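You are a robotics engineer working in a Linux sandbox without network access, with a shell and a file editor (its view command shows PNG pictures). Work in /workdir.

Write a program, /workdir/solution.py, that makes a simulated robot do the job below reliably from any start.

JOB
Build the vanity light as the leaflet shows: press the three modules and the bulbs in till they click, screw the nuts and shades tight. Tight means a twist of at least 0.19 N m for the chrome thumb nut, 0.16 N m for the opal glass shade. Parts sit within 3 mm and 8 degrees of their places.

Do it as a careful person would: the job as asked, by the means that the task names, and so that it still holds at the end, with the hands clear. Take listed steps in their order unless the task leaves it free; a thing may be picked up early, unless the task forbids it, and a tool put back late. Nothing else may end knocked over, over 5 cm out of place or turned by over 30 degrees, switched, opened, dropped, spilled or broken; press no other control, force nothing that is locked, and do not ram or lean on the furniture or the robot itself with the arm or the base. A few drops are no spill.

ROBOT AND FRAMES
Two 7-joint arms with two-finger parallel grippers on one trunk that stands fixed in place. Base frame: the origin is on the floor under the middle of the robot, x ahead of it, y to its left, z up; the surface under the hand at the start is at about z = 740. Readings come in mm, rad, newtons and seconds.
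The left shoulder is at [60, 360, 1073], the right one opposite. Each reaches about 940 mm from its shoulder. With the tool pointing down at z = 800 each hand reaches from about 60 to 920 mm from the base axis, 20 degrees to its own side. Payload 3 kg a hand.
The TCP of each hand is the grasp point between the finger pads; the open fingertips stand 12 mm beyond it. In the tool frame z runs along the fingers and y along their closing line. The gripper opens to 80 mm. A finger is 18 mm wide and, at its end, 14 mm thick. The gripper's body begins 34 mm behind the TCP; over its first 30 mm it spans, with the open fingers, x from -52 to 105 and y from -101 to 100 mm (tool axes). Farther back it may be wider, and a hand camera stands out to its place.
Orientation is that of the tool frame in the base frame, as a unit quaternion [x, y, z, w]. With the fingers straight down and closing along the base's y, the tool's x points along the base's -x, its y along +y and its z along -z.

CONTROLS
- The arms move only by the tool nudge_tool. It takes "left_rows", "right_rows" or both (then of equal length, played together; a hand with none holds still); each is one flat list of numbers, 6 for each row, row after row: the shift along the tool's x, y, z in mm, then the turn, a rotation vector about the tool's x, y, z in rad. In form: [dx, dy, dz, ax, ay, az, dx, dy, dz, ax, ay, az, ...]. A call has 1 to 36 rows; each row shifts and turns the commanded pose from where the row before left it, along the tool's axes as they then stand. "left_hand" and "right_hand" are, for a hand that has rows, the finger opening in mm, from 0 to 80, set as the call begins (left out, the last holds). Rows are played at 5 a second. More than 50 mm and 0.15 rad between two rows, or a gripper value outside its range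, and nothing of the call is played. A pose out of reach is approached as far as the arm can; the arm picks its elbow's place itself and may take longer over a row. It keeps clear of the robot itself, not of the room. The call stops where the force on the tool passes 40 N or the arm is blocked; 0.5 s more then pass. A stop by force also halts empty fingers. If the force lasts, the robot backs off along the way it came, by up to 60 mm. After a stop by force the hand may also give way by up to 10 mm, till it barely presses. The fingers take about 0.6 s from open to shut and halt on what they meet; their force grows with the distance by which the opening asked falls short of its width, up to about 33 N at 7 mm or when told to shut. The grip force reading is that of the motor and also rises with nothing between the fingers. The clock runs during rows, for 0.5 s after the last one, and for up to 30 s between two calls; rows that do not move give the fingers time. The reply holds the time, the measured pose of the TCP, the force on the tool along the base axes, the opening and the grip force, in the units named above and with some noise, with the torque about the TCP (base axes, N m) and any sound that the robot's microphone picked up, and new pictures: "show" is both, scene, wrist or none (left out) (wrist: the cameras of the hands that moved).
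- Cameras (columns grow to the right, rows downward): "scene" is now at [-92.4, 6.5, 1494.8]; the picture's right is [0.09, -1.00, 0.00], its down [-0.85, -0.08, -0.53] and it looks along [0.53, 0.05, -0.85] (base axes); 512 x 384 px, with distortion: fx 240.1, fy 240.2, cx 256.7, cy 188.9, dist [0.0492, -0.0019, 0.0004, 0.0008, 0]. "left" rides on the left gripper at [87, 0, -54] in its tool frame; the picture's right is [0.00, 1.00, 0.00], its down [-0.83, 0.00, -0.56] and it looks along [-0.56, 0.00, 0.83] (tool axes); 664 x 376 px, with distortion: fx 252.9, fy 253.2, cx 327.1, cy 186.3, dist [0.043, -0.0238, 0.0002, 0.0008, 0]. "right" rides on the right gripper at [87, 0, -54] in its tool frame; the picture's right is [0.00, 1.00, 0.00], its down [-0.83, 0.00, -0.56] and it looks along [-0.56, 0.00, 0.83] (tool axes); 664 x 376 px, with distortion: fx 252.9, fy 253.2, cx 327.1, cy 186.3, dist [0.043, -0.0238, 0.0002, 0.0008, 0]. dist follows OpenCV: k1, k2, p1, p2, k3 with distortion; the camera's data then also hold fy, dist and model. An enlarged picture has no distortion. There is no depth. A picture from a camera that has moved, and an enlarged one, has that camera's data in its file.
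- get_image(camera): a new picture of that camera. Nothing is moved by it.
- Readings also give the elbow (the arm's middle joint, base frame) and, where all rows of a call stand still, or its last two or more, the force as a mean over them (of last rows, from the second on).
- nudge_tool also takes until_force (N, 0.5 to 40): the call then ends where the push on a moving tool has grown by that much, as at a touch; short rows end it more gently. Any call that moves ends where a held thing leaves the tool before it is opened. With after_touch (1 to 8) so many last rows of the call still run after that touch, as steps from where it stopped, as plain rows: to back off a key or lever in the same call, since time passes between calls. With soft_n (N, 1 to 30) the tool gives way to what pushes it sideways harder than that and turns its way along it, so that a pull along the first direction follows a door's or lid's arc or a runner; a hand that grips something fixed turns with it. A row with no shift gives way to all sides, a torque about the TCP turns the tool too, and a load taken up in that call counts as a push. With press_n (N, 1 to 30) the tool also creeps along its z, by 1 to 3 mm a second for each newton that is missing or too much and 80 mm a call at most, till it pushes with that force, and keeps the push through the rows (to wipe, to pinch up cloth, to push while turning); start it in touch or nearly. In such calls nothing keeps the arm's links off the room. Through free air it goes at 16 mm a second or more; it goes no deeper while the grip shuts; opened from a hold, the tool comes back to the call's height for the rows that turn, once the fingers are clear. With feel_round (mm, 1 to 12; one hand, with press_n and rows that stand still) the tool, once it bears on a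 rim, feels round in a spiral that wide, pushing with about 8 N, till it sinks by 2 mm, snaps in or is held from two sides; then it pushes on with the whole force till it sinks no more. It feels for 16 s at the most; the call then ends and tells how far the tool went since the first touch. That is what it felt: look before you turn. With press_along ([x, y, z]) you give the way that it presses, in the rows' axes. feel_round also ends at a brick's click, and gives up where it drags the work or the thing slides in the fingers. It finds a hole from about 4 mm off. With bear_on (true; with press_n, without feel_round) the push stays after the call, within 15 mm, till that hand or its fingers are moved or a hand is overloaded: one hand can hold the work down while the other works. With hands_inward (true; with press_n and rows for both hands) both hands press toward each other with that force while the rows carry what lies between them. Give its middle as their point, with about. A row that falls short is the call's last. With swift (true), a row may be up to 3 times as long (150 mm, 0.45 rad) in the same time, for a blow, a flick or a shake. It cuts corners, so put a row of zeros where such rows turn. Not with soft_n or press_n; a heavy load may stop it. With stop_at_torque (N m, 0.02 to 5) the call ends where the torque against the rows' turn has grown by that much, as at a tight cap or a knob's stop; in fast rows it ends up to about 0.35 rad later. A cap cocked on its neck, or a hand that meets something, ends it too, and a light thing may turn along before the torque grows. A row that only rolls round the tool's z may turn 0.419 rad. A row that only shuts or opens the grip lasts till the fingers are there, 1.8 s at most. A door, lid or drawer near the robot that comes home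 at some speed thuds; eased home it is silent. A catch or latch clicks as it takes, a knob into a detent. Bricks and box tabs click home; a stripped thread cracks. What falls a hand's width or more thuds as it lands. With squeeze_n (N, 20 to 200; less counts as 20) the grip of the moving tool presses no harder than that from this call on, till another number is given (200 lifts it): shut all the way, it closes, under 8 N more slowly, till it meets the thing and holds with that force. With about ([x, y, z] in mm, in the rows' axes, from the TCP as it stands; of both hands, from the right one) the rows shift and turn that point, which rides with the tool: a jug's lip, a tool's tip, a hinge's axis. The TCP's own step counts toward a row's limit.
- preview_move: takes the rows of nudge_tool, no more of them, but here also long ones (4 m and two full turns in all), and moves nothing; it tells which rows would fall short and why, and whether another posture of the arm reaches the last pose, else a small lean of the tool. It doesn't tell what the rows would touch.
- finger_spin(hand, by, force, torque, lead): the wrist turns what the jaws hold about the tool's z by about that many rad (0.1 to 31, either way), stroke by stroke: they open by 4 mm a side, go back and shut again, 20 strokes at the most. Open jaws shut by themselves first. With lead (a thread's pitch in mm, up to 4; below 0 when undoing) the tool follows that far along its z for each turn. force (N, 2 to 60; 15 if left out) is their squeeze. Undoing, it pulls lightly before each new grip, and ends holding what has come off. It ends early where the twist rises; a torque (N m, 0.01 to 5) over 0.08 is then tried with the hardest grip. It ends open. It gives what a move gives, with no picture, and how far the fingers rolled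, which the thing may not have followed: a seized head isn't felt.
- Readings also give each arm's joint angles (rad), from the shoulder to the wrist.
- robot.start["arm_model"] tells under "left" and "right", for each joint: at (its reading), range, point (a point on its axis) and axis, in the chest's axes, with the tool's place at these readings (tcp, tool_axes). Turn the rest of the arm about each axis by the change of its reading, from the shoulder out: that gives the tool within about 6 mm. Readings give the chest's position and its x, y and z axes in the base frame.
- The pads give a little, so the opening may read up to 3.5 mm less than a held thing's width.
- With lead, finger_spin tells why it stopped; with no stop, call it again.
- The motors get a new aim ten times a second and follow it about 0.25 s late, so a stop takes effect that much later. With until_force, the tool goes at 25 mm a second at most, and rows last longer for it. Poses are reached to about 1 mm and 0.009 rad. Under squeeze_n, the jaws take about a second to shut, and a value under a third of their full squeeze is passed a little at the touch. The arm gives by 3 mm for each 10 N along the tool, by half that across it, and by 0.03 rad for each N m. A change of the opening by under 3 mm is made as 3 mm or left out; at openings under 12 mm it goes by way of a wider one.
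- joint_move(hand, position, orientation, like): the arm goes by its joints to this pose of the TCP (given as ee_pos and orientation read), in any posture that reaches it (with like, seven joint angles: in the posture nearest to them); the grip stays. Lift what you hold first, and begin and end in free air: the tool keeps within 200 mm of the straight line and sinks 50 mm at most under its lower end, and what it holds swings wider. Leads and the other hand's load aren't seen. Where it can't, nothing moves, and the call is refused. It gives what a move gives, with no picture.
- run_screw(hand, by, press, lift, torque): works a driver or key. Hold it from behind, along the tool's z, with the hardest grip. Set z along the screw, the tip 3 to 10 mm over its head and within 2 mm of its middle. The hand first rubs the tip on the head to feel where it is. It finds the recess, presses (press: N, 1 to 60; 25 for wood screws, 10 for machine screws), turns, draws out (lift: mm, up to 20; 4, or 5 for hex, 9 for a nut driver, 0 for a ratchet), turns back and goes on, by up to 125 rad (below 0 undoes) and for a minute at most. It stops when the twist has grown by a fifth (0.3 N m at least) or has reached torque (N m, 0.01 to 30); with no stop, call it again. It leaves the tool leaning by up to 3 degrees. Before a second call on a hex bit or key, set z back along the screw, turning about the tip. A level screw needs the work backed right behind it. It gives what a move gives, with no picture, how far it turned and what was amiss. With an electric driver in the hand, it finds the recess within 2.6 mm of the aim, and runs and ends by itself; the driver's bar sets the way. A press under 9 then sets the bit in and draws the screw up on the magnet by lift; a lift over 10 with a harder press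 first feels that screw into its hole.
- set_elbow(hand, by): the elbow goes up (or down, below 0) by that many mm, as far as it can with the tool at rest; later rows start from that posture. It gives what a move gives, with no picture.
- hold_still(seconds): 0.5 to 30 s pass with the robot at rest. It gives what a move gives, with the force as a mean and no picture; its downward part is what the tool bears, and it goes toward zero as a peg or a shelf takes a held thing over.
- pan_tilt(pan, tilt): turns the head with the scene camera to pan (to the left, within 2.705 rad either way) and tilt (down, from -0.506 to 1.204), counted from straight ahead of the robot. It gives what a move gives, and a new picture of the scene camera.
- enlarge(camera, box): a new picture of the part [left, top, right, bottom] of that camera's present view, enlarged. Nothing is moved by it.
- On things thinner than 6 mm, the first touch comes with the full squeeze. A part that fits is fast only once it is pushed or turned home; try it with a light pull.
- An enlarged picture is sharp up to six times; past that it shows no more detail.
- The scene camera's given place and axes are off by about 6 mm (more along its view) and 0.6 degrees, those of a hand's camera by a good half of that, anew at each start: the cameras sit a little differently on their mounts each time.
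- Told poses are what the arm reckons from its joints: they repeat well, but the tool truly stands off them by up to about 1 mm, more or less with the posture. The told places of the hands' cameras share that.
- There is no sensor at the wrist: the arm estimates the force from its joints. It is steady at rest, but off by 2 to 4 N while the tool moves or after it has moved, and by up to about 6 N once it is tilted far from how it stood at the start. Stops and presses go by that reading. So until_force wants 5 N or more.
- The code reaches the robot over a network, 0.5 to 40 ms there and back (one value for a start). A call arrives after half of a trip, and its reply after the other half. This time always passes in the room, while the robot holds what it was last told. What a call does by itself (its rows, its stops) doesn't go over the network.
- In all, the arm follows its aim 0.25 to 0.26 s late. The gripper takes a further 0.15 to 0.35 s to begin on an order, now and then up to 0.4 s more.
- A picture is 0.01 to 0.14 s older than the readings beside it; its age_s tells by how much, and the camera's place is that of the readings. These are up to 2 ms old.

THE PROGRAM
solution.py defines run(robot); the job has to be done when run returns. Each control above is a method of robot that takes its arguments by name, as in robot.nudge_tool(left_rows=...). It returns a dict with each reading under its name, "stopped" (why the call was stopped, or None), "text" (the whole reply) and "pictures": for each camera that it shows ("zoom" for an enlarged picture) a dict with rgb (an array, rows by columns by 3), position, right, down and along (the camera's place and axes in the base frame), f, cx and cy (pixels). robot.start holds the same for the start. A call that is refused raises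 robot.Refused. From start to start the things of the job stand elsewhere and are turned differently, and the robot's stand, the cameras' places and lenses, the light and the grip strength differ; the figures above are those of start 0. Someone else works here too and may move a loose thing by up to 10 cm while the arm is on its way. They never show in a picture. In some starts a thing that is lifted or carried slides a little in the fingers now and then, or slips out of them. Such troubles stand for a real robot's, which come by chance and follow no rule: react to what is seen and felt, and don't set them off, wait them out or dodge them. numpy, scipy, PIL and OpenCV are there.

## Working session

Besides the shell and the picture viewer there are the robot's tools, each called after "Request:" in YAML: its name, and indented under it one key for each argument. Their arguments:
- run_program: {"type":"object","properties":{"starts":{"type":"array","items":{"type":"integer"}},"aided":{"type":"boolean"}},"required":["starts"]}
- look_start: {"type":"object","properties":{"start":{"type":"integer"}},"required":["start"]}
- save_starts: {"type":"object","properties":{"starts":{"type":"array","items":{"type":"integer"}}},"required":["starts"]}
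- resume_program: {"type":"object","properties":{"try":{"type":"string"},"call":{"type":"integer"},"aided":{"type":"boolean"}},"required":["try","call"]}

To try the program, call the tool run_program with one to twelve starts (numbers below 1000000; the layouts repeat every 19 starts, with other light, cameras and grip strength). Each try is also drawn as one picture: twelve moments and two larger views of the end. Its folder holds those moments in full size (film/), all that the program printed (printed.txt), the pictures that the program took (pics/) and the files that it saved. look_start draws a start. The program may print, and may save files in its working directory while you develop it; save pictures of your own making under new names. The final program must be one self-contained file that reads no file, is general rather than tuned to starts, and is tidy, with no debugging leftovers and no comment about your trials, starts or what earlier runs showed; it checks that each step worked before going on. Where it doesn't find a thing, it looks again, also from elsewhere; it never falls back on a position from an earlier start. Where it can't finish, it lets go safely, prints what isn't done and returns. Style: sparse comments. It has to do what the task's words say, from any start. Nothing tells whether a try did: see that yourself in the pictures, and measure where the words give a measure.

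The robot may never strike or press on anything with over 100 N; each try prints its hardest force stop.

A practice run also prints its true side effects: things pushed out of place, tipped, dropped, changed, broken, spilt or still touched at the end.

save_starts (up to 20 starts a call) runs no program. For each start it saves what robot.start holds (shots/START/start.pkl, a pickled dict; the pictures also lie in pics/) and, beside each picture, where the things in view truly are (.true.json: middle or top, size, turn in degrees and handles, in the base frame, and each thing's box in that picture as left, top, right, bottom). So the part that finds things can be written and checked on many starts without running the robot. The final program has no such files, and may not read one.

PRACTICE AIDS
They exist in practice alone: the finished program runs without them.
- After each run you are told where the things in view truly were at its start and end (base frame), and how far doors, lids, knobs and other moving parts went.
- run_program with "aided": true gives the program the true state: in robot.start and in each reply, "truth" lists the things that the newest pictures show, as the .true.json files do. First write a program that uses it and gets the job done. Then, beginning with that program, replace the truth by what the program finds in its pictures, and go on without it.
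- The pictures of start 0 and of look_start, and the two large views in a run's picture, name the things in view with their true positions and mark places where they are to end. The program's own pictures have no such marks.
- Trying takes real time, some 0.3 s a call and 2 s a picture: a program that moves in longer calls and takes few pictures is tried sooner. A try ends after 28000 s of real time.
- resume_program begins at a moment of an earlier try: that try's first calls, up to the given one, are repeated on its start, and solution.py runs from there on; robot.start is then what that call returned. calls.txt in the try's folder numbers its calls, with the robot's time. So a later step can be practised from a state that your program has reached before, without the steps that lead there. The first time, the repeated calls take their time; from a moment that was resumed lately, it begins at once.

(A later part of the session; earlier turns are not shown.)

```bash
cd /workdir/dev; cat p0_head.py; cat p5_job.py
```

```text
"""Builds the vanity light: modules, cover, thumb nuts, seal rings, bulbs, shades.

Lengths are in mm and angles in degrees, in the robot's base frame.
"""
import math
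from contextlib import suppress
from dataclasses import dataclass, replace
from functools import cached_property, partial
from itertools import combinations, islice, product

import cv2
import numpy as np
from scipy.optimize import least_squares
from scipy.spatial.transform import Rotation

TABLE = 740.0
UP = np.array([0.0, 0.0, 1.0])


class Trouble(Exception):
    """A step did not go as it should."""


class NoWay(Trouble):
    """An arm cannot get where it is wanted."""


def turn(vector):
    return Rotation.from_rotvec(np.radians(vector)).as_matrix()


def twist(matrix):
    return np.degrees(Rotation.from_matrix(matrix).as_rotvec())


def heading(yaw):
    return np.array([math.cos(math.radians(yaw)), math.sin(math.radians(yaw)), 0.0])


def bearing(vector):
    return math.degrees(math.atan2(vector[1], vector[0]))


def wrap(angle, period=360.0):
    return (angle + period / 2) % period - period / 2


def span(a, b):
    return math.hypot(a[0] - b[0], a[1] - b[1])


def at_height(point, z):
    return np.array([point[0], point[1], z], float)


def ramp(value, low, high):
    return np.clip((value - low) / (high - low), 0, 1)



# ---------------------------------------------------------------- the job

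RING_TOP = COVER_TOP + 8
BULB_TOP = SOCKET_TOP + 46
THREADS = {"nut": (1.0, 6, 0.19), "shade": (2.0, 3, 0.16)}  # pitch, turns, twist in N m


class Job(Cell):
    def __init__(self, robot):
        super().__init__(robot)
        self.sealed = []

    def arms_for(self, along, z):
        point = self.bench.lamp.point(along, z)
        return [arm for arm in self.arms if arm.ease(Pose(point, bearing(point - arm.shoulder))) > 10]

    def hover(self, arm, along, z, turns, clear=SOCKET_TOP + 14):
        """Brings the held part over its seat. Returns the pose in which it would sit home."""
        lamp = self.bench.lamp
        seats = [Pose(lamp.point(along, z), lamp.yaw + turned).by_point(arm.load.offset) for turned in turns]
        seats.sort(key=lambda seat: abs(wrap(seat.yaw - arm.pose.yaw)) - 6 * min(arm.ease(seat), 40))
        above = clear - z + np.ptp(arm.load.points[:, 2]) / 2
        return self.travel(arm, [seat.raised(above) for seat in seats]).raised(-above)

    @staticmethod
    def lower(arm, seat, first_contact):
        """Lowers the held part onto its seat till it touches."""
        arm.sounds.clear()
        for height, step in ((first_contact + 10, 5), (first_contact + 6, 2), (first_contact + 3, 2), (-4, 2)):
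            if seat.pos[2] + height < arm.pose.pos[2] and arm.creep(seat.raised(height), step):
                break

    def line_up(self, arm, along, z, turns, first_contact, **options):
        seat = self.hover(arm, along, z, turns, **options)
        self.lower(arm, seat, first_contact)
        return seat

    @staticmethod
    def shortfall(arm, seat):
        return arm.actual.pos[2] - seat.pos[2]

    def feel_into(self, arm, seat, slack):
        """Makes sure that the held part has entered its seat to within slack of home."""
        for radius in (3, 5):
            if self.shortfall(arm, seat) > slack and not arm.clicked:
                arm.feel(radius, 10)
        return self.shortfall(arm, seat) <= slack

    def click_in(self, arm, seat, slack):
        self.feel_into(arm, seat, slack)
        if not (arm.clicked or arm.press()):
            arm.feel(4, 10)
            if not (arm.clicked or arm.press()):
                raise Trouble(f"the {arm.load.thing.kind} did not click")
        self.let_go(arm)

    def probe(self, arm, point, opening):
        """The height at which the fingertips meet something when they come down on a point."""
        pose = Pose(point + UP * FINGERTIP, arm.pose.yaw)
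        arm.go(pose.at(max(arm.pose.pos[2], pose.pos[2] + 36)), opening=opening, rest=3)
        arm.creep(pose.raised(6)) or arm.creep(pose.raised(-10), 2)
        height = arm.actual.pos[2] - FINGERTIP
        arm.go(arm.pose.raised(36), step=15)
        return height

    def screw_tight(self, arm, seat):
        kind = arm.load.thing.kind
        lead, turns, needed = THREADS[kind]
        if not self.feel_into(arm, seat, lead * turns + 4):
            raise Trouble(f"the {kind} did not find its thread")
        to_go, met = 2 * math.pi * turns + 1, 0.0
        while met < needed + 0.09 and to_go > -25:
            angle, resisted = arm.spin(float(np.clip(to_go, 3, 25)), lead, needed + 0.06)
            to_go -= max(angle, 3)
            z = seat.pos[2] + lead * max(to_go, 0) / (2 * math.pi)
            if not -1 < arm.actual.pos[2] - z < 3:
                arm.go(arm.pose.at(z + 1))
            if resisted or to_go <= 0:
                met = max(met, arm.wring(needed + 0.09))
        arm.go(arm.pose.raised(30), step=15)
        if met < needed + 0.03:
            raise Trouble(f"the {kind} did not come tight")

    def fit_module(self, kind):
        along, z = MODULE_PLACES[kind], TABLE + 8 + MODULES[kind][2] / 2
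        arm = self.fetch(kind, partial(self.grips, arms=self.arms_for(along, z + 14), turns=(0, 180)), along)
        self.click_in(arm, self.line_up(arm, along, z, (0, 180), 5), 2.8)
        self.bench.posts.append((along, MODULES[kind][0] / 2, z + MODULES[kind][2] / 2))

    def fit_cover(self):
        arm = self.fetch("cover", partial(self.grips, arms=self.arms_for(0, COVER_TOP), turns=(0, 180)), 0)
        seat = self.line_up(arm, 0, COVER_TOP - 15, (0, 180), 22)
        if not self.feel_into(arm, seat, 6):
            raise Trouble("the cover did not go over the sockets")
        arm.press(10)
        self.let_go(arm)
        self.bench.covered = True

    def fit_nut(self, along):
        z = COVER_TOP + 8
        arm = self.fetch("nut", partial(self.grips, arms=self.arms_for(along, z + 6), turns=ANY_TURN), along)
        self.screw_tight(arm, self.line_up(arm, along, z, (-90, 90), 15))
        if abs(self.probe(arm, self.bench.lamp.point(along, z + 8), 0) - z - 8) > 2.5:
            raise Trouble("the nut does not sit on the cover")
        self.bench.posts.append((along, 13, z + 8))

    def fit_ring(self, along):
        if along in self.sealed:
            return
        arm = self.fetch("ring", partial(self.grips, arms=self.arms_for(along, RING_TOP), turns=ANY_TURN), along)
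        seat = self.hover(arm, along, RING_TOP - 4, (-90, 90))
        arm.creep(seat.raised(28), 2)
        # Squeezed, the ring is too oval for the socket.
        arm.load = None
        arm.grip(RING_EASED)
        self.lower(arm, seat, 22)
        self.let_go(arm, 14)
        if not self.seal(arm, along):
            raise Trouble("the ring does not lie on the cover")

    def seal(self, arm, along):
        """Whether a ring lies around a socket. One that hangs on its top is first rubbed down."""
        point = self.bench.lamp.point(along, RING_TOP)
        height = self.probe(arm, point, 33)
        for _ in range(2):
            if height > RING_TOP + 10:
                self.rub(arm, point)
                height = self.probe(arm, point, 33)
        if abs(height - RING_TOP) < 3:
            self.sealed.append(along)
            self.bench.posts.append((along, 22, RING_TOP))
        return along in self.sealed

    def rub(self, arm, point):
        pose = Pose(at_height(point, SOCKET_TOP + 8 + FINGERTIP), arm.pose.yaw + 90)
        arm.go(pose.raised(25), opening=10, rest=3)
        arm.creep(pose, 2, 12)
        arm.feel(7, 8)
        arm.go(pose.raised(25), step=15)

    def hand_over(self, giver):
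        """Passes a bulb to the other hand, which takes it by its tip. Returns that arm."""
        taker, load, relief = self.other(giver), giver.load, self.bench.relief()
        hand = hand_points(40)
        lamp = self.bench.lamp
        poses = [Pose(at_height(lamp.pos - (back, 0.5 * lamp.pos[1], 0), z), -90 * giver.side, 45)
                 for z in (850, 880, 920) for back in (150, 190, 230)]
        poses = [p for p in poses if all(
            arm.ease(q) > 30 and relief.clearance(q.world(hand), 24) > 10
            for arm, q in ((giver, p), (taker, replace(p, yaw=-p.yaw))))]
        meeting = self.travel(giver, [replace(p, tilt=-35) for p in poses])
        view = giver.snap(giver.actual.world(load.offset + (19, 0, 0)), 3.6, show_load=True)
        offset, pitch, roll, match = measure_bulb(view, giver.actual, load)
        if match < 0.5 or abs(pitch) > 15:
            raise Trouble("the bulb has shifted in the fingers")
        giver.go(replace(meeting, tilt=45))
        pos, axes = giver.sensed()
        middle, axes = pos + axes @ offset, axes @ turn([0, pitch, 0]) @ turn([roll, 0, 0])
        along, yaw = axes[:, 0], -meeting.yaw
        grip = Pose(middle - along * max(19, offset[0] + 25), yaw,
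                    math.degrees(math.atan2(along @ heading(yaw), -along[2])))
        self.travel(taker, [grip.by_point((0, 0, 90))], 34, alone=False)
        if any(taker.creep(grip.by_point((0, 0, back))) for back in (30, 8, 0)):
            taker.go(grip.by_point((0, 0, 90)))
            raise Trouble("the hands met")
        pos, tool = taker.sensed()
        taker.grip(0)
        if abs(taker.gap - 15) > 2.5:
            taker.grip(34)
            taker.go(grip.by_point((0, 0, 90)))
            raise Trouble("the second hand missed the bulb")
        taker.load = Load(load.thing, (middle - pos) @ tool * (1, 0, 1), tool.T @ axes, taker.gap)
        giver.load = None
        giver.grip(34)
        giver.go(giver.pose.by_point((0, 0, 110)), step=25)
        return taker

    def fit_bulb(self, along):
        z = SOCKET_TOP + 19
        givers = [self.other(arm) for arm in self.arms_for(along, z + 19)]
        arm = self.hand_over(self.fetch("bulb", partial(self.grips, arms=givers, turns=(180,), ahead=-8), along))
        tab = bearing(arm.load.axes[:, 2] * (-1, 1, 1))
        self.click_in(arm, self.line_up(arm, along, z, (-tab, 180 - tab), 9), 4)
        self.bench.posts.append((along, 9, BULB_TOP))

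    def fit_shade(self, along):
        z = RING_TOP + 42
        arm = self.fetch("shade", partial(self.grips, arms=self.arms_for(along, z + 33), turns=ANY_TURN), along)
        self.screw_tight(arm, self.line_up(arm, along, z, (-90, 90), 14, clear=BULB_TOP + 12))
        self.bench.posts.append((along, 27, z + 43))
        if abs(self.probe(arm, self.bench.lamp.point(along, z + 42.5), 40) - z - 42.5) > 2.5:
            raise Trouble("the shade does not sit on its ring")
        self.bench.open_sockets.remove(along)

    def steps(self):
        steps = [(kind, partial(self.fit_module, kind)) for kind in MODULES] + [("cover", self.fit_cover)]
        for kind, fit_one, places in (("nut", self.fit_nut, STUDS), ("ring", self.fit_ring, SOCKETS),
                                      ("bulb", self.fit_bulb, SOCKETS), ("shade", self.fit_shade, SOCKETS)):
            steps += [(kind, partial(fit_one, along)) for along in places]
        return steps

    def clear_lamp(self, kind):
        """Deals with a part that has fallen on the lamp or was left loose on it."""
        thing, lamp = self.stray(kind), self.bench.lamp
        if not thing or sum(lamp.covers(plan.grip.pos, 25) for plan in self.missed) > 2:
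            return
        for along in {"nut": STUDS, "ring": SOCKETS, "shade": SOCKETS}.get(kind, ()):
            seat = lamp.point(along, thing.pos[2])
            if thing.form.rest == "flat" and span(seat, thing.pos) < 10:
                thing.pos = seat
                if kind == "ring" and along not in self.sealed:
                    arm = min(self.arms, key=lambda arm: span(arm.shoulder, seat))
                    poses = [Pose(at_height(seat, SOCKET_TOP + 45), lamp.yaw + turned) for turned in (-90, 90)]
                    self.travel(arm, self.roomy(arm, poses))
                    if self.seal(arm, along):
                        return
        self.take_away(thing)

    def recover(self):
        """Puts down whatever is held, clears the lamp of what was lost, and looks at the table afresh if need be."""
        for arm in self.arms:
            if arm.load:
                self.put_aside(arm)
        if self.carried:
            self.bench.stale = True
            self.clear_lamp(self.carried)
            self.carried = None
        if self.bench.stale:
            self.survey()

    def attempt(self, step, tries=10):
        for _ in range(tries):
            try:
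                self.recover()
                step()
                self.carried, self.missed = None, []
                return True
            except (Trouble, self.arms[0].robot.Refused) as trouble:
                print(f"{trouble}; trying again")
        return False

    def withdraw(self):
        """Sets down what is still held, where it is if need be, and takes both hands out of the way."""
        for arm in self.arms:
            with suppress(Trouble, arm.robot.Refused):
                if arm.load:
                    self.put_aside(arm)
            with suppress(Trouble, arm.robot.Refused):
                if arm.load:
                    arm.creep(arm.pose.at(TABLE + FINGERTIP))
                    self.let_go(arm)
        for arm in self.arms:
            with suppress(Trouble, arm.robot.Refused):
                self.travel(arm, [arm.home], alone=False)

    def build(self):
        steps = self.steps()
        while steps and self.attempt(steps[0][1]):
            self.bench.wanted[steps.pop(0)[0]] -= 1
        self.withdraw()
        print("not fitted: " + ", ".join(kind for kind, _ in steps) if steps else "the vanity light is built")


def run(robot):
    Job(robot).build()
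```

```bash
cd /workdir/dev; cat p2_motion.py
```

```text
# ---------------------------------------------------------------- arms

CAMERA = np.array([87.0, 0.0, -54.0])
CAMERA_AXES = np.array([[0, 1, 0], [-0.827, 0, -0.563], [-0.563, 0, 0.827]]).T
FINGERTIP = 12.0
LINKS = np.array([(0, 0, 0), (0, 0, 0), (82.5, 0, 316), (-82.5, 0, 384), (0, 0, 0), (-88, 0, 207), (0, 0, 0)])
JOINT_RANGES = np.array([(-2.8, 2.8), (-1.7, 1.7), (-2.8, 2.8), (0.1, 3.1), (-2.8, 2.8), (0.05, 2.6), (-3.6, 2.03)])
STRETCH = 215, 708
WRIST_ROLLS = np.radians(np.linspace(-226, 134, 121))
PALM = np.vstack([solid((-23, 23), (-101, 101), (-34, -40)), solid((-31, 31), (-101, 101), (-42, -95)),
                  solid((-52, -28), (-18, 18), (-44, -84)), solid((78, 112), (-23, 23), (-45, -82)),
                  lathe(*[(-back, 55) for back in range(100, 300, 28)])])
FINGER = np.vstack([solid((-half, half), (0, thick), (z, z), 6)
                    for z, half, thick in ((12, 9, 14), (2, 9, 15), (-8, 10, 17), (-20, 12, 22), (-32, 14, 27))])


@dataclass(frozen=True, eq=False)
class Pose:
    """A place of the TCP. The camera trails the yaw; a positive tilt lowers its side."""
    pos: np.ndarray
    yaw: float = 0.0
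    tilt: float = 0.0

    @cached_property
    def axes(self):
        ahead, (c, s, _) = heading(self.yaw), heading(self.tilt)
        return np.array([-ahead * c - UP * s, heading(self.yaw + 90), ahead * s - UP * c]).T

    def world(self, points):
        return points @ self.axes.T + self.pos

    def at(self, z):
        return replace(self, pos=at_height(self.pos, z))

    def raised(self, by):
        return self.at(self.pos[2] + by)

    def by_point(self, point):
        """The pose that brings a point of the tool frame to where the TCP is now."""
        return replace(self, pos=self.world(-np.asarray(point)))

    def toward(self, other, step, bend):
        """Poses on the way to another, at most step and bend apart."""
        turns = wrap(other.yaw - self.yaw), other.tilt - self.tilt
        n = max(math.ceil(max(math.dist(self.pos, other.pos) / step, math.hypot(*turns) / bend) - 1e-6), 1)
        return [Pose(self.pos + (other.pos - self.pos) * t, self.yaw + turns[0] * t, self.tilt + turns[1] * t)
                for t in np.linspace(0, 1, n + 1)[1:]]


@dataclass
class Load:
    """A held thing, with its middle and axes in the tool frame."""
    thing: Thing
    offset: np.ndarray
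    axes: np.ndarray
    gap: float = 0.0

    @classmethod
    def taken(cls, thing, pose):
        square = wrap(thing.yaw - pose.yaw, 90)
        return cls(thing, (thing.pos - pose.pos) @ pose.axes * (1, 0, 1),
                   pose.axes.T @ turn([0, 0, thing.yaw - square]))

    @property
    def points(self):
        return self.thing.form.body @ self.axes.T + self.offset


def hand_points(opening, load=None):
    finger = FINGER + (0, opening / 2, 0)
    return np.vstack([PALM, finger, finger * (1, -1, 1)] + ([load.points] if load else []))


class Arm:
    def __init__(self, robot, name):
        self.robot, self.name = robot, name
        self.side = 1 if name == "left" else -1
        self.shoulder = np.array(robot.start["chest position"]) + (60, 360 * self.side, 0)
        self.home = Pose(np.array([400.0, 450.0 * self.side, 1380.0]))
        self.lens = {key: robot.start["pictures"][name][key] for key in ("f", "cx", "cy")}
        self.frame = np.array(robot.start["pictures"][name]["rgb"].shape[1::-1])
        self.mount, self.calibrated, self.green = np.zeros(6), False, None
        self.load, self.sounds = None, []
        self.reply = robot.start
        self.aim = self.sensed()
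        self.update(1.0)

    def read(self, key):
        return self.reply[f"{self.name}_{key}"]

    @property
    def gap(self):
        return self.read("finger_gap")

    def sensed(self):
        return np.array(self.read("ee_pos"), float), Rotation.from_quat(self.read("orientation")).as_matrix()

    @staticmethod
    def as_pose(pos, axes):
        yaw = wrap(bearing(axes[:, 1]) - 90)
        return Pose(pos, yaw, math.degrees(math.atan2(axes[:, 2] @ heading(yaw), -axes[2, 2])))

    @property
    def pose(self):
        return self.as_pose(*self.aim)

    @property
    def actual(self):
        return self.as_pose(*self.sensed())

    def update(self, share):
        """Draws the believed aim toward the readings, so that the next move makes up for the error."""
        (pos, axes), (aim, aimed) = self.sensed(), self.aim
        push = self.read("force")[2]
        pos = pos - UP * (0.33 * push if push > 4 else 0)
        self.aim = aim + share * (pos - aim), aimed @ turn(share * twist(aimed.T @ axes))

    def tool_at(self, angles):
        pos, axes = self.shoulder, np.eye(3)
        for joint, (angle, link) in enumerate(zip(np.degrees(angles), LINKS)):
            axes = axes @ turn((0, angle, 0) if joint % 2 else (0, 0, -self.side * angle))
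            pos = pos + axes @ link
        return pos, axes

    def postures(self, pose, rolls):
        """Elbow-up joint angles for given rolls of the wrist, their stretch, and their skew from the pose."""
        x, y, z = pose.axes.T
        cos, sin = np.cos(rolls)[:, None], self.side * np.sin(rolls)[:, None]
        pin, outward = cos * y - sin * x, -cos * x - sin * y
        wrist = pose.pos - LINKS[5, 2] * z + LINKS[5, 0] * outward - self.shoulder
        stretch, (upper, fore) = np.linalg.norm(wrist, axis=1), np.linalg.norm(LINKS[2:4], axis=1)
        azimuth, slope = np.arctan2(wrist[:, 1], wrist[:, 0]), np.arccos(wrist[:, 2] / stretch)
        lean, droop = (slope + sign * np.arccos(np.clip((a * a + stretch ** 2 - b * b) / (2 * a * stretch), -1, 1))
                       - math.atan2(link[0], link[2])
                       for sign, a, b, link in ((-1, upper, fore, LINKS[2]), (1, fore, upper, LINKS[3])))
        level = np.c_[-np.sin(azimuth), np.cos(azimuth), 0 * azimuth]
        forearm = np.c_[np.sin(droop) * np.cos(azimuth), np.sin(droop) * np.sin(azimuth), np.cos(droop)]
        swivel = np.arctan2((np.cross(pin, level) * forearm).sum(1), (pin * level).sum(1))
        bend = np.arctan2((forearm * outward).sum(1), forearm @ z)
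        angles = np.c_[-self.side * azimuth, lean, 0 * lean, droop - lean, self.side * swivel, bend, rolls]
        return angles, stretch, (forearm * pin).sum(1)

    def posture(self, pose):
        """The joint angles for a pose, and how far inside the arm's reach it lies; below 0 it is outside."""
        skew = self.postures(pose, WRIST_ROLLS)[2]
        roots = [np.interp(0, *zip(*sorted(zip(skew[k:k + 2], WRIST_ROLLS[k:k + 2]))))
                 for k in np.flatnonzero(skew[:-1] * skew[1:] <= 0)]
        angles, stretch, _ = self.postures(pose, np.array(roots or [WRIST_ROLLS[0]]))
        spare = np.minimum(angles - JOINT_RANGES[:, 0], JOINT_RANGES[:, 1] - angles).min(1)
        ease = np.min([170 * spare, stretch - STRETCH[0], STRETCH[1] - stretch], 0)
        return angles[ease.argmax()], ease.max()

    def ease(self, pose):
        """How far inside the arm's reach a pose and the way down to it lie."""
        beyond = math.dist(pose.world(-LINKS[5] * UP), self.shoulder) + LINKS[5, 0] - STRETCH[1]
        if beyond > 0:
            return -beyond
        return min(self.posture(pose.at(z))[1] for z in {max(pose.pos[2], level) for level in (0, 880, 980)})

    def rows(self, poses, step, bend):
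        rows, last, (pos, axes) = [], self.pose, self.aim
        for pose in poses:
            for p in last.toward(pose, step, bend):
                rotation = twist(axes.T @ p.axes)
                n = math.ceil(np.linalg.norm(rotation) / (1.1 * bend) + 1e-9)
                for _ in range(n):
                    rows.append(np.r_[(p.pos - pos) @ axes / n, np.radians(rotation) / n])
                    axes = axes @ turn(rotation / n)
                pos, axes = p.pos, p.axes
            last = pose
        return rows

    def call(self, control, **arguments):
        self.reply = control(**arguments)
        if self.reply.get("heard"):
            self.sounds.append(str(self.reply["heard"]))
        return self.reply["stopped"]

    def move(self, *poses, step=44.0, rest=1, opening=None, **options):
        """Goes through poses in straight lines. Returns why it stopped early, if it did."""
        rows = self.rows(poses, step, 7.5) + [np.zeros(6)] * rest
        if opening is not None:
            options[f"{self.name}_hand"] = float(np.clip(opening, 0, 80))
        stopped = None
        while rows and not stopped:
            options[f"{self.name}_rows"], rows = np.ravel(rows[:36]).tolist(), rows[36:]
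            stopped = self.call(self.robot.nudge_tool, **options)
        if poses:
            self.aim = poses[-1].pos, poses[-1].axes
        miss = math.dist(self.aim[0], self.sensed()[0])
        self.update(1.0 if stopped or miss > 2 or "press_n" in options else 0.6 if poses else 0.0)
        self.check_load(stopped)
        return stopped

    def check_load(self, stopped):
        if self.load and ("left the tool" in (stopped or "") or self.gap < self.load.gap - 4
                          or self.read("grip_force") < 1.2):
            kind, self.load = self.load.thing.kind, None
            raise Trouble(f"the {kind} slipped out of the fingers")

    def nudge(self, *rows):
        """Plays rows in the tool's own axes."""
        stopped = self.call(self.robot.nudge_tool, **{f"{self.name}_rows": np.ravel(rows).tolist()})
        self.update(1.0)
        self.check_load(stopped)
        return stopped

    def go(self, *poses, **options):
        """A move through free air."""
        stopped = self.move(*poses, **options)
        if stopped or math.dist(poses[-1].pos, self.actual.pos) > 15:
            raise Trouble(f"the {self.name} arm did not get through: {stopped or 'out of reach'}")

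    def creep(self, pose, step=5.0, force=7.0):
        """Moves slowly to a pose and tells whether the tool touched something on the way."""
        return bool(self.move(pose, step=step, until_force=force))

    def swing(self, postures):
        """Goes by the joints through postures. Tells whether the robot found a way."""
        for angles in postures:
            pos, axes = self.tool_at(angles)
            try:
                stopped = self.call(self.robot.joint_move, hand=self.name, position=pos.tolist(),
                                    orientation=Rotation.from_matrix(axes).as_quat().tolist(), like=angles.tolist())
            except self.robot.Refused:
                return False
            self.update(1.0)
            self.check_load(stopped)
            if stopped:
                raise Trouble(f"the {self.name} arm did not get through: {stopped}")
        return True

    def grip(self, opening):
        self.move(opening=opening, rest=3)

    def feel(self, radius, force):
        """Feels round for the hole that the held part has missed."""
        self.move(rest=4, press_n=force, feel_round=radius)

    def press(self, most=33.0):
        """Presses down harder and harder, and tells whether something clicked."""
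        for _ in range(14):
            if self.nudge((0, 0, 1.5, 0, 0, 0)) or self.clicked or self.read("force")[2] > most:
                break
        self.nudge((0, 0, -0.3 * max(self.read("force")[2] - 2, 0), 0, 0, 0), np.zeros(6))
        return self.clicked

    @property
    def clicked(self):
        return any("snap" in sound or "click" in sound for sound in self.sounds)

    def spin(self, angle, lead, torque):
        """Turns the held part along its thread. Returns the turn in rad and whether the torque was reached."""
        self.load = None
        stopped = self.call(self.robot.finger_spin, hand=self.name, by=angle, force=20, torque=torque, lead=lead)
        self.update(1.0)
        return abs(self.reply.get("fingers rolled", 0.0)), "rose to the torque" in (stopped or "")

    def roll(self, angle):
        """Turns the tool about its z and returns the twist against it."""
        n = math.ceil(abs(angle) / 0.14)
        self.nudge(*[(0, 0, 0, 0, 0, angle / n)] * n, np.zeros(6), np.zeros(6))
        return self.read("ft_torque")[2]

    def wring(self, enough):
        """Turns the part between the open fingers on with the hardest grip. Returns the highest twist met."""
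        opening, highest = self.gap, 0.0
        self.roll(-0.7)
        idle = np.mean([self.roll(0.04) for _ in range(3)])
        self.grip(0)
        for _ in range(12):
            highest = max(highest, self.roll(0.04) - idle)
            if highest >= enough:
                break
        self.grip(opening)
        return highest

    def snap(self, point, zoom, show_load=False):
        """An enlarged picture around a point, with the hand's own parts masked."""
        pos, axes = self.sensed()
        ray = ((point - pos) @ axes - CAMERA) @ CAMERA_AXES
        half = self.frame / 2 / max(zoom, 1.01)
        middle = ray[:2] / ray[2] * self.lens["f"] + (self.lens["cx"], self.lens["cy"])
        middle = np.clip(middle, half, self.frame - half)
        reply = self.robot.enlarge(camera=self.name, box=np.abs(np.r_[middle - half, middle + half].round(2)).tolist())
        view = View(reply["pictures"]["zoom"], self.mount, self.green)
        if self.green is None:
            self.green = view.green
        inner = self.gap / 2 - (0 if show_load else 2)
        finger = np.vstack([block((-11, 11), (inner, inner + 19), (13.5, -8)),
                            block((-15, 15), (inner, inner + 34), (-34,))])
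        hidden = [finger, finger * (1, -1, 1)] + ([self.load.points] if self.load and not show_load else [])
        for points in hidden:
            view.hide(points @ axes.T + pos)
        return view
```

```bash
cd /workdir/dev; cat p4_cell.py
```

```text
# ---------------------------------------------------------------- looking, picking, putting down

STATIONS = {"left": ((600, 320, -10, 100), (320, 320, -20, 45)),
            "right": ((320, -370, -20, 45), (600, -370, -10, 100), (600, -10, -10, 100), (320, -10, -20, 45))}
FROM_ABOVE = ((0, -18), (0.3, -5), (0.6, 10))
FROM_ASIDE = ((0.7, 0), (0.8, 15))
GRIP_OVER_TOP = {"cover": -1, "nut": -0.5, "ring": 2, "bulb": -2.5, "shade": -10}
ANY_TURN = range(0, 360, 15)
RING_CARRIED, RING_EASED = 35.0, 39.7
LOW_WAYS = [(24, TABLE + height) for height in (50, 95, 140)]  # margin, floor
HIGH_WAYS = [(margin, TABLE + height) for margin in (24, 10, 2) for height in (170, 240, 310)]


@dataclass
class Plan:
    """A grip, and where the part is put down again if it first has to be moved or turned over."""
    arm: Arm
    grip: Pose
    width: float
    opening: float
    room: float
    worth: float
    place: Pose = None
    after: Thing = None


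class Cell:
    """Both arms and what they know of the table."""

    def __init__(self, robot):
        self.arms = Arm(robot, "left"), Arm(robot, "right")
        self.bench = Bench()
        self.surveys, self.missed = 0, []
        self.carried, self.reference = None, None

    def other(self, arm):
        return self.arms[arm is self.arms[0]]

    @staticmethod
    def routes(arm, start, end, free):
        """Ways by the joints from one posture to another on which the tool's every pose is free."""
        def between(postures, step):
            return [a + (b - a) * t for a, b in zip(postures, postures[1:])
                    for t in np.linspace(0, 1, int(np.abs(b - a)[:6].max() / step + abs(b - a)[6] / step / 6) + 2)[1:]]

        def drawn_in(angles):
            pose = arm.as_pose(*arm.tool_at(angles))
            near = arm.shoulder + 400 * heading(bearing(pose.pos - arm.shoulder))
            return arm.posture(replace(pose, pos=at_height(near, pose.pos[2] + 30)))[0]

        first, last = drawn_in(start), drawn_in(end)
        for vias in ([], [(first + last) / 2], [first, last]):
            if all(free(*arm.tool_at(angles)) for angles in between([start, *vias, end], 0.04)):
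                yield between([start, *vias, end], 1.3)

    def travel(self, arm, targets, opening=None, alone=True):
        """Rises, swings across and comes down to the first of the targets to which there is a way.

        A load is carried as low as the things on the table allow.
        """
        def lifted(pose):
            return pose.raised(max(floor - pose.world(hand)[:, 2].min(), 0))

        def free(pos, axes):
            points = hand @ axes.T + pos
            return points[:, 2].min() > min(floor - 30, TABLE + 130) and relief.clearance(points, margin) > margin

        if alone:
            self.park(self.other(arm))
        targets = [target for target in islice(targets, 6) if arm.ease(target) > -3]
        hand, relief = hand_points(max(arm.gap, opening or 0), arm.load), self.bench.relief()
        for (margin, floor), target in product(LOW_WAYS * bool(arm.load) + HIGH_WAYS, targets):
            end, ease = arm.posture(lifted(target))
            if ease < -3 or not free(*arm.tool_at(end)):
                continue
            if lifted(arm.pose).pos[2] > arm.pose.pos[2] + 5 and arm.move(lifted(arm.pose), step=25):
                raise Trouble(f"the {arm.name} hand met something as it rose")
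            if any(map(arm.swing, self.routes(arm, np.array(arm.read("joint angles")), end, free))):
                arm.go(target, step=25, opening=opening)
                return target
        raise NoWay(f"the {arm.name} arm has no way to its goal")

    def park(self, arm):
        if math.dist(arm.pose.pos, arm.home.pos) > 30:
            self.travel(arm, [arm.home], alone=False)

    def roomy(self, arm, poses):
        """Those of the poses that the arm reaches with room to spare, in their order."""
        relief, hand = self.bench.relief(), hand_points(arm.gap, arm.load)
        return (pose for pose in poses if arm.ease(pose) > 8 and relief.clearance(pose.world(hand), 16) > 5)

    def look(self, arm, point, height, zoom, yaw, spread=180, leans=FROM_ABOVE):
        options = []
        for (back, tilt), turned, higher in product(leans, range(-spread, spread + 1, 30), (0, 70, 150)):
            eye = point + (height + higher) * (UP - back * heading(yaw + turned))
            options.append((400 * back + 2 * higher + 0.5 * abs(turned),
                            Pose(eye, yaw + turned, tilt).by_point(CAMERA)))
        options.sort(key=lambda entry: entry[0])
        self.travel(arm, self.roomy(arm, [pose for _, pose in options]))
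        return arm.snap(point, zoom * math.dist(arm.pose.world(CAMERA), point) / height)

    def overview(self):
        """Pictures of the whole table, each time from slightly different places."""
        shift = ((0, 0), (-40, 60), (30, -60))[self.surveys % 3]
        self.surveys += 1
        views = []
        for arm in self.arms:
            for x, y, tilt, ahead in STATIONS[arm.name]:
                eye = np.array([x + shift[0], y + shift[1], 1140.0])
                self.travel(arm, [Pose(eye, 0, tilt).by_point(CAMERA)], 80)
                views.append((arm, arm.snap(at_height(eye + (ahead, 0, 0), TABLE), 1.4)))
        return views

    def find_lamp(self, views):
        bench = self.bench
        seen = [thing for view in views for thing in detect(view, "lamp" if bench.covered else "base")]
        if bench.lamp:
            seen = [thing for thing in seen if span(thing.pos, bench.lamp.pos) < 130]
        if not seen:
            raise Trouble("the lamp's base is not in sight")
        thing = max(seen, key=lambda thing: thing.score)
        yaw = bench.lamp.yaw + wrap(thing.yaw - bench.lamp.yaw, 180) if bench.lamp else thing.yaw
        bench.lamp = Thing(FORMS["base"][0], at_height(thing.pos, TABLE + 3), yaw)

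    def calibrate(self, arm):
        lamp = self.bench.lamp
        views = []
        for turned, z in ((0, 930), (0, 840), (170, 840), (170, 930)):
            pose = Pose(lamp.point(0, z), wrap(lamp.yaw - 90, 180) - arm.side * turned)
            nearer = [replace(pose, pos=pose.pos + (0, arm.side * by, 0)) for by in (0, 50, 100)]
            self.travel(arm, [p for p in nearer if arm.ease(p) > 0])
            views.append(arm.snap(lamp.point(0, SOCKET_TOP), 1.3))
        arm.mount, lamp = calibrate(views, lamp)
        self.bench.lamp = max(lamp, replace(lamp, yaw=wrap(lamp.yaw + 180)), key=partial(red_frame, views))
        arm.calibrated = True

    def survey(self):
        """Finds the lamp and the loose parts, and maps the table."""
        sights = self.overview()
        views = [view for _, view in sights]
        if self.bench.lamp_astray:
            self.find_lamp(views)
        for arm in reversed(self.arms):
            if not arm.calibrated:
                self.calibrate(arm)
        for arm, view in sights:
            view.remount(arm.mount)
        self.bench.things = []
        self.bench.chart(views)
        self.bench.list_things(views)
        self.bench.chart(views)
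        self.bench.stale = self.bench.lamp_astray = False

    def measure_lamp(self, arm, along):
        """Corrects the lamp's place by the socket tops, as this arm sees them, and keeps a picture of it."""
        bench, lamp = self.bench, self.bench.lamp
        for first, reach in ((0.6 * along, 9), (along, 30)):
            poses = [Pose(lamp.point(u, z) + 35 * heading(lamp.yaw + turned), lamp.yaw + turned)
                     for u in (first, first + 70 * arm.side, first + 140 * arm.side)
                     for turned in (-90, 90) for z in (930, 970)]
            pose = self.travel(arm, self.roomy(arm, poses), 80)
            found = find_sockets(arm.snap(lamp.point(first, SOCKET_TOP), 1.3), lamp, bench.open_sockets, along, reach)
            if found:
                bench.lamp, self.reference = found, (arm, pose, arm.snap(lamp.pos, 1), found)
                return
        bench.stale = bench.lamp_astray = True
        raise Trouble("the sockets are not where they were")

    def sight(self, arm, kind, point, yaw):
        """Measures the part at a point from close by; looks around if it has gone."""
        height, zoom, radius = (300, 1.0, 120) if kind == "cover" else (190, 2.0, 45)
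        for toward, leans in ((yaw, FROM_ABOVE), (yaw, FROM_ABOVE), (yaw if kind == "cover" else 0, FROM_ABOVE[1:])):
            view = self.look(arm, point, height, zoom, toward, leans=leans)
            thing = self.bench.note(view, kind, point, radius)
            self.bench.refresh(view, point, 130)
            if thing and span(thing.pos, point) < 25:
                return self.read_label(arm, thing, view) if kind in MODULES else thing
            if not thing:
                view = self.look(arm, point, 380, 1.3, 0, leans=leans)
                thing = self.bench.note(view, kind, point, 170)
                self.bench.refresh(view, point, 170)
            if thing:
                point = thing.pos
            elif not any(span(point, blotch) < 40 for blotch in self.bench.blotches()):
                break
        return None

    def read_label(self, arm, thing, view):
        """Finds a module's printed face. One that does not lie flat gets a yaw with that face on its left."""
        length, width, height = np.array(thing.form.size) / 2
        across = heading(thing.yaw) * length
        if thing.form.rest == "flat":
            thing.face_up = print_on(view, thing.pos + UP * height, across, heading(thing.yaw + 90) * width) > 0.22
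            return thing
        if abs(wrap(thing.yaw - 90 - bearing(thing.pos - arm.shoulder) + 45 * arm.side)) > 90:
            thing.yaw += 180
        view = self.look(arm, thing.pos, 140, 4, thing.yaw - 90, 30, FROM_ASIDE)
        if print_on(view, thing.pos + heading(thing.yaw + 90) * width, across, UP * height) < 0.4:
            thing.yaw += 180
        return thing

    def grips(self, thing, relief, arms, turns, tilts=(0,), ahead=0.0, z=None, spares=(16, 9)):
        """The grips on a thing that are in reach and have room."""
        if z is None:
            lying_shade = thing.kind == "shade" and thing.form.rest == "side"
            z = max(thing.top + GRIP_OVER_TOP.get(thing.kind, 4) - 10 * lying_shade, TABLE + 14)
        for arm, turned, tilt, higher in product(arms, turns, tilts, (0, 3.8)):
            yaw, skew = thing.yaw + turned, abs(wrap(turned, 90)) if thing.form.period else 0
            width = thing.form.size[0 if abs(wrap(turned, 180)) > 45 else 1]
            grip = Pose(at_height(thing.pos + ahead * heading(yaw), z + higher), yaw, tilt)
            ease = min(arm.ease(grip), 40)
            for spare in spares if ease > 3 else ():
                opening = (width + 18 * heading(skew)[1]) / heading(skew)[0] + spare
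                room = opening <= 80 and relief.room(grip.world(hand_points(opening)))
                if room:
                    worth = min(room, 12) + 0.4 * spare + ease / 5 - 2.5 * higher - abs(tilt - tilts[0]) / 2
                    worth -= span(arm.shoulder, grip.pos) / 80 + abs(wrap(yaw)) / 100 + skew / 4 + width / 8
                    worth -= 10 * sum(p.arm is arm and span(p.grip.pos, grip.pos) < 15
                                      and abs(wrap(p.grip.yaw - yaw)) < 25 for p in self.missed)
                    yield Plan(arm, grip, width, opening, room, worth)

    def offers(self, thing, relief, wanted):
        """Grips by which a thing can be fitted, or else be turned the right way up."""
        if thing.kind == "shade" and thing.form.rest == "side":
            return self.grips(thing, relief, self.arms, (0,), (20, 10), -22)
        if thing.kind in MODULES and not (thing.form.rest == "flat" and thing.face_up):
            return self.grips(thing, relief, self.arms, (-90,), (25, 18), -3, max(thing.pos[2] + 5, TABLE + 16.5))
        return wanted(thing, relief)

    def places(self, arm, load, grip, tilt, opening, relief):
        """Poses in which a load stands on a free part of the table."""
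        hand = hand_points(opening, load)
        turns = sorted(range(-180, 180, 30), key=abs)
        for place, turned in product(self.bench.free_places(relief, load.thing)[:200], turns):
            pose = Pose(place, grip.yaw + turned, tilt).by_point(load.offset)
            pose = pose.raised(TABLE - pose.world(load.points)[:, 2].min())
            if (relief.room(pose.raised(4).world(hand)) >= 16 and self.bench.bears(pose.world(load.points))
                    and arm.ease(pose) > 25):
                yield pose

    def choose(self, thing, wanted, looker):
        """The best next move for a thing."""
        relief = self.bench.relief(without=thing)

        def best(plans):
            return sorted(plans, key=lambda plan: -plan.worth - 6 * (plan.arm is looker))[:6]

        def put_down(plan, tilt, form):
            load = Load.taken(thing, plan.grip)
            for place in self.places(plan.arm, load, plan.grip, tilt, plan.opening, relief):
                after = Thing(form, at_height(place.world(load.offset), TABLE + form.size[2] / 2),
                              thing.yaw + place.yaw - plan.grip.yaw, face_up=thing.face_up or tilt != plan.grip.tilt)
                if any(p.room >= 10 and p.arm.ease(p.grip) > 25 for p in self.offers(after, relief, wanted)):
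                    return replace(plan, place=place, after=after)
            return None

        for plan in best(self.offers(thing, relief, wanted)):
            if not plan.grip.tilt:
                return plan
            tilt = plan.grip.tilt * 0.8 - 86 if thing.kind == "shade" else -49
            plan = put_down(plan, tilt, next(form for form in FORMS[thing.kind] if form.rest == "flat"))
            if plan:
                return plan
        turns = [turned for turned in ANY_TURN if abs(wrap(turned, 90)) < (10 if thing.kind == "cover" else 40)]
        for plan in best(self.grips(thing, relief, self.arms, turns, (0, 15, -15, 30, -30))):
            plan = put_down(plan, plan.grip.tilt, thing.form)
            if plan:
                return plan
        thing.failures += 1
        self.shove(thing, wanted, relief)
        raise Trouble(f"there was no room to grip the {thing.kind}")

    def shove(self, thing, wanted, relief):
        """Pushes a thing with shut fingers to where there is room to grip it."""
        fingers, body, options = hand_points(0), thing.body(), []
        for way, length in product(range(0, 360, 15), (50, 90)):
            step = heading(thing.yaw + way)
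            if any(relief.clearance(body + UP * 6 + step * by, 2) < 0 for by in np.arange(25, length + 1, 12)):
                continue
            behind = at_height(thing.pos - step * (np.max((thing.pos - body) @ step) + 20),
                               TABLE + max(14, thing.form.size[2] / 2 + 6))
            for arm, turned in product(self.arms, range(0, 360, 90)):
                poses = [Pose(behind + step * by, thing.yaw + way + turned) for by in np.linspace(0, length + 8, 5)]
                room = min(relief.room(pose.world(fingers)) for pose in poses)
                if room > 2 and min(arm.ease(poses[0]), arm.ease(poses[-1])) > 10:
                    worth = min(room, 10) - length / 20 - abs(wrap(way, 180)) / 10 - span(arm.shoulder, behind) / 100
                    options.append((worth, arm, poses, replace(thing, pos=thing.pos + step * length)))
        for _, arm, poses, after in sorted(options, key=lambda option: -option[0])[:40]:
            if self.bench.bears(after.body(30)) and any(plan.room > 4 for plan in self.offers(after, relief, wanted)):
                self.travel(arm, [poses[0].at(thing.top + 30)], 0)
                if not arm.creep(poses[0]):
                    arm.creep(poses[-1], 4, 12)
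                    thing.pos = after.pos
                return

    def leads(self, kind, wanted):
        """Where to look for a part, the likeliest first: (arm, point, yaw)."""
        def nearest(point):
            return min(self.arms, key=lambda arm: span(arm.shoulder, point))

        for again in (False, True):
            if again:
                self.survey()
            ranked = []
            for thing in self.bench.of_kind(kind):
                plans = self.offers(thing, self.bench.relief(without=thing), wanted)
                plan = max(plans, key=lambda plan: plan.worth, default=None)
                arm = plan.arm if plan else nearest(thing.pos)
                yaw = thing.yaw + 90 if kind == "cover" else plan.grip.yaw if plan else 0
                worth = 100 * (thing.form.rest == "flat") - 150 * thing.failures - self.bench.gap_to_lamp(thing)
                ranked.append((-worth, (arm, thing.pos, yaw)))
            yield from (lead for _, lead in sorted(ranked, key=lambda entry: entry[0]))
            yield from ((nearest(point), point, 0) for point in self.bench.blotches()[:6])

    def locate(self, kind, wanted):
        for arm, point, yaw in self.leads(kind, wanted):
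            with suppress(NoWay):
                thing = self.sight(arm, kind, point, yaw)
                if thing:
                    plan = self.choose(thing, wanted, arm)
                    if plan.arm is arm:
                        return thing, plan
                    yaw = thing.yaw + 90 if kind == "cover" else plan.grip.yaw
                    thing = self.sight(plan.arm, kind, thing.pos, yaw)
                    if thing:
                        return thing, self.choose(thing, wanted, plan.arm)
        raise Trouble(f"no {kind} is in sight")

    def fetch(self, kind, wanted, along):
        """Picks up a part by one of the wanted grips, after moving it or turning it over if need be.

        The arm that is to fit it first measures the lamp at that place.
        """
        for _ in range(6):
            thing, plan = self.locate(kind, wanted)
            fitter = self.other(plan.arm) if kind == "bulb" and not plan.place else plan.arm
            self.measure_lamp(fitter, 0 if plan.place else along)
            self.pick(thing, plan)
            if not plan.place:
                return plan.arm
            self.put_down(plan.arm, [plan.place], plan.after)
        raise Trouble(f"the {kind} would not lie handily")

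    def pick(self, thing, plan):
        arm, grip = plan.arm, plan.grip
        thing.failures += 1
        self.missed.append(plan)
        self.travel(arm, [grip.at(thing.top + 34)], plan.opening)
        view = arm.snap(thing.pos, 2)
        if share_inside(view, thing.form.colour, thing.form.pieces, turn([0, 0, thing.yaw]), thing.pos) < 0.3:
            raise Trouble(f"the {thing.kind} has been moved")
        if arm.creep(grip.raised(8)) or arm.creep(grip, 3):
            raise Trouble(f"the fingers met something on their way to the {thing.kind}")
        self.close_on(thing, plan, 2.6)
        self.missed.pop()
        self.bench.forget(thing)
        arm.go(grip.raised(25), step=12)

    def close_on(self, thing, plan, slack):
        arm, ring = plan.arm, thing.kind == "ring"
        load = Load.taken(thing, arm.actual)
        arm.grip(RING_CARRIED if ring else 0)
        if arm.read("grip_force") < 1.8 if ring else arm.gap < 5 or abs(arm.gap + 1.2 - plan.width) > slack:
            arm.grip(plan.opening)
            raise Trouble(f"the fingers did not close on the {thing.kind}")
        arm.load, self.carried = replace(load, gap=arm.gap), thing.kind

    def put_down(self, arm, places, after):
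        place = self.travel(arm, (place.raised(20) for place in places)).raised(-20)
        arm.creep(place.raised(-6), 3)
        middle = arm.actual.world(arm.load.offset)
        self.let_go(arm, 26 if after.kind == "shade" else 14)
        self.bench.things.append(replace(after, pos=at_height(middle, TABLE + after.form.size[2] / 2)))
        self.carried = None

    @staticmethod
    def let_go(arm, spare=10):
        arm.load = None
        arm.grip(arm.gap + spare)
        arm.move(arm.pose.raised(40), step=15)

    def put_aside(self, arm):
        load = arm.load
        upright_bulb = load.thing.kind == "bulb" and abs(load.axes[2, 0]) > 0.7
        tilt = -50 if upright_bulb else math.degrees(math.atan2(load.axes[0, 2], -load.axes[2, 2]))
        self.put_down(arm, self.places(arm, load, arm.pose, tilt, arm.gap + 14, self.bench.relief()), load.thing)

    def stray(self, kind):
        """A part that lies on the lamp or against it and did not when the lamp was last measured; or None."""
        bench, (arm, pose, before, then) = self.bench, self.reference
        self.travel(arm, [pose], 80)
        view = arm.snap(bench.lamp.pos, 1)
        bench.lamp = find_sockets(view, bench.lamp, bench.open_sockets, 0, 14) or bench.lamp
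        level = COVER_TOP if bench.covered else TABLE + 13
        changed = changes(before, then, view, bench.lamp, level)
        return (find_stray(view, changed, kind, level, partial(bench.lamp.covers, margin=-3))
                or find_stray(view, changed, kind, TABLE, partial(bench.lamp.covers, margin=25)))

    def take_away(self, thing):
        """Moves a part whose place is only roughly known to a free part of the table."""
        turns = [turned for turned in ANY_TURN if not thing.form.period or abs(wrap(turned, 180)) < 20]
        z = max(thing.top - thing.form.size[2] + 14.5, thing.top - 18)
        plans = self.grips(thing, self.bench.relief(), self.arms, turns, z=z, spares=(30, 20, 10))
        plan = max(plans, key=lambda plan: plan.worth, default=None)
        if not plan:
            return
        arm = plan.arm
        self.missed.append(plan)
        self.travel(arm, [plan.grip.at(thing.top + 45)], plan.opening)
        if arm.creep(plan.grip, 3):
            arm.move(arm.pose.raised(2))
        self.close_on(thing, plan, 30)
        arm.move(arm.pose.raised(6), step=2, rest=3)
        if arm.read("force")[2] < -9:
            self.let_go(arm, 20)
            raise Trouble(f"the {thing.kind} does not come off the lamp")
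        self.missed.pop()
        arm.go(arm.pose.raised(65 if thing.kind == "shade" else 30), step=10)
        self.put_aside(arm)
```

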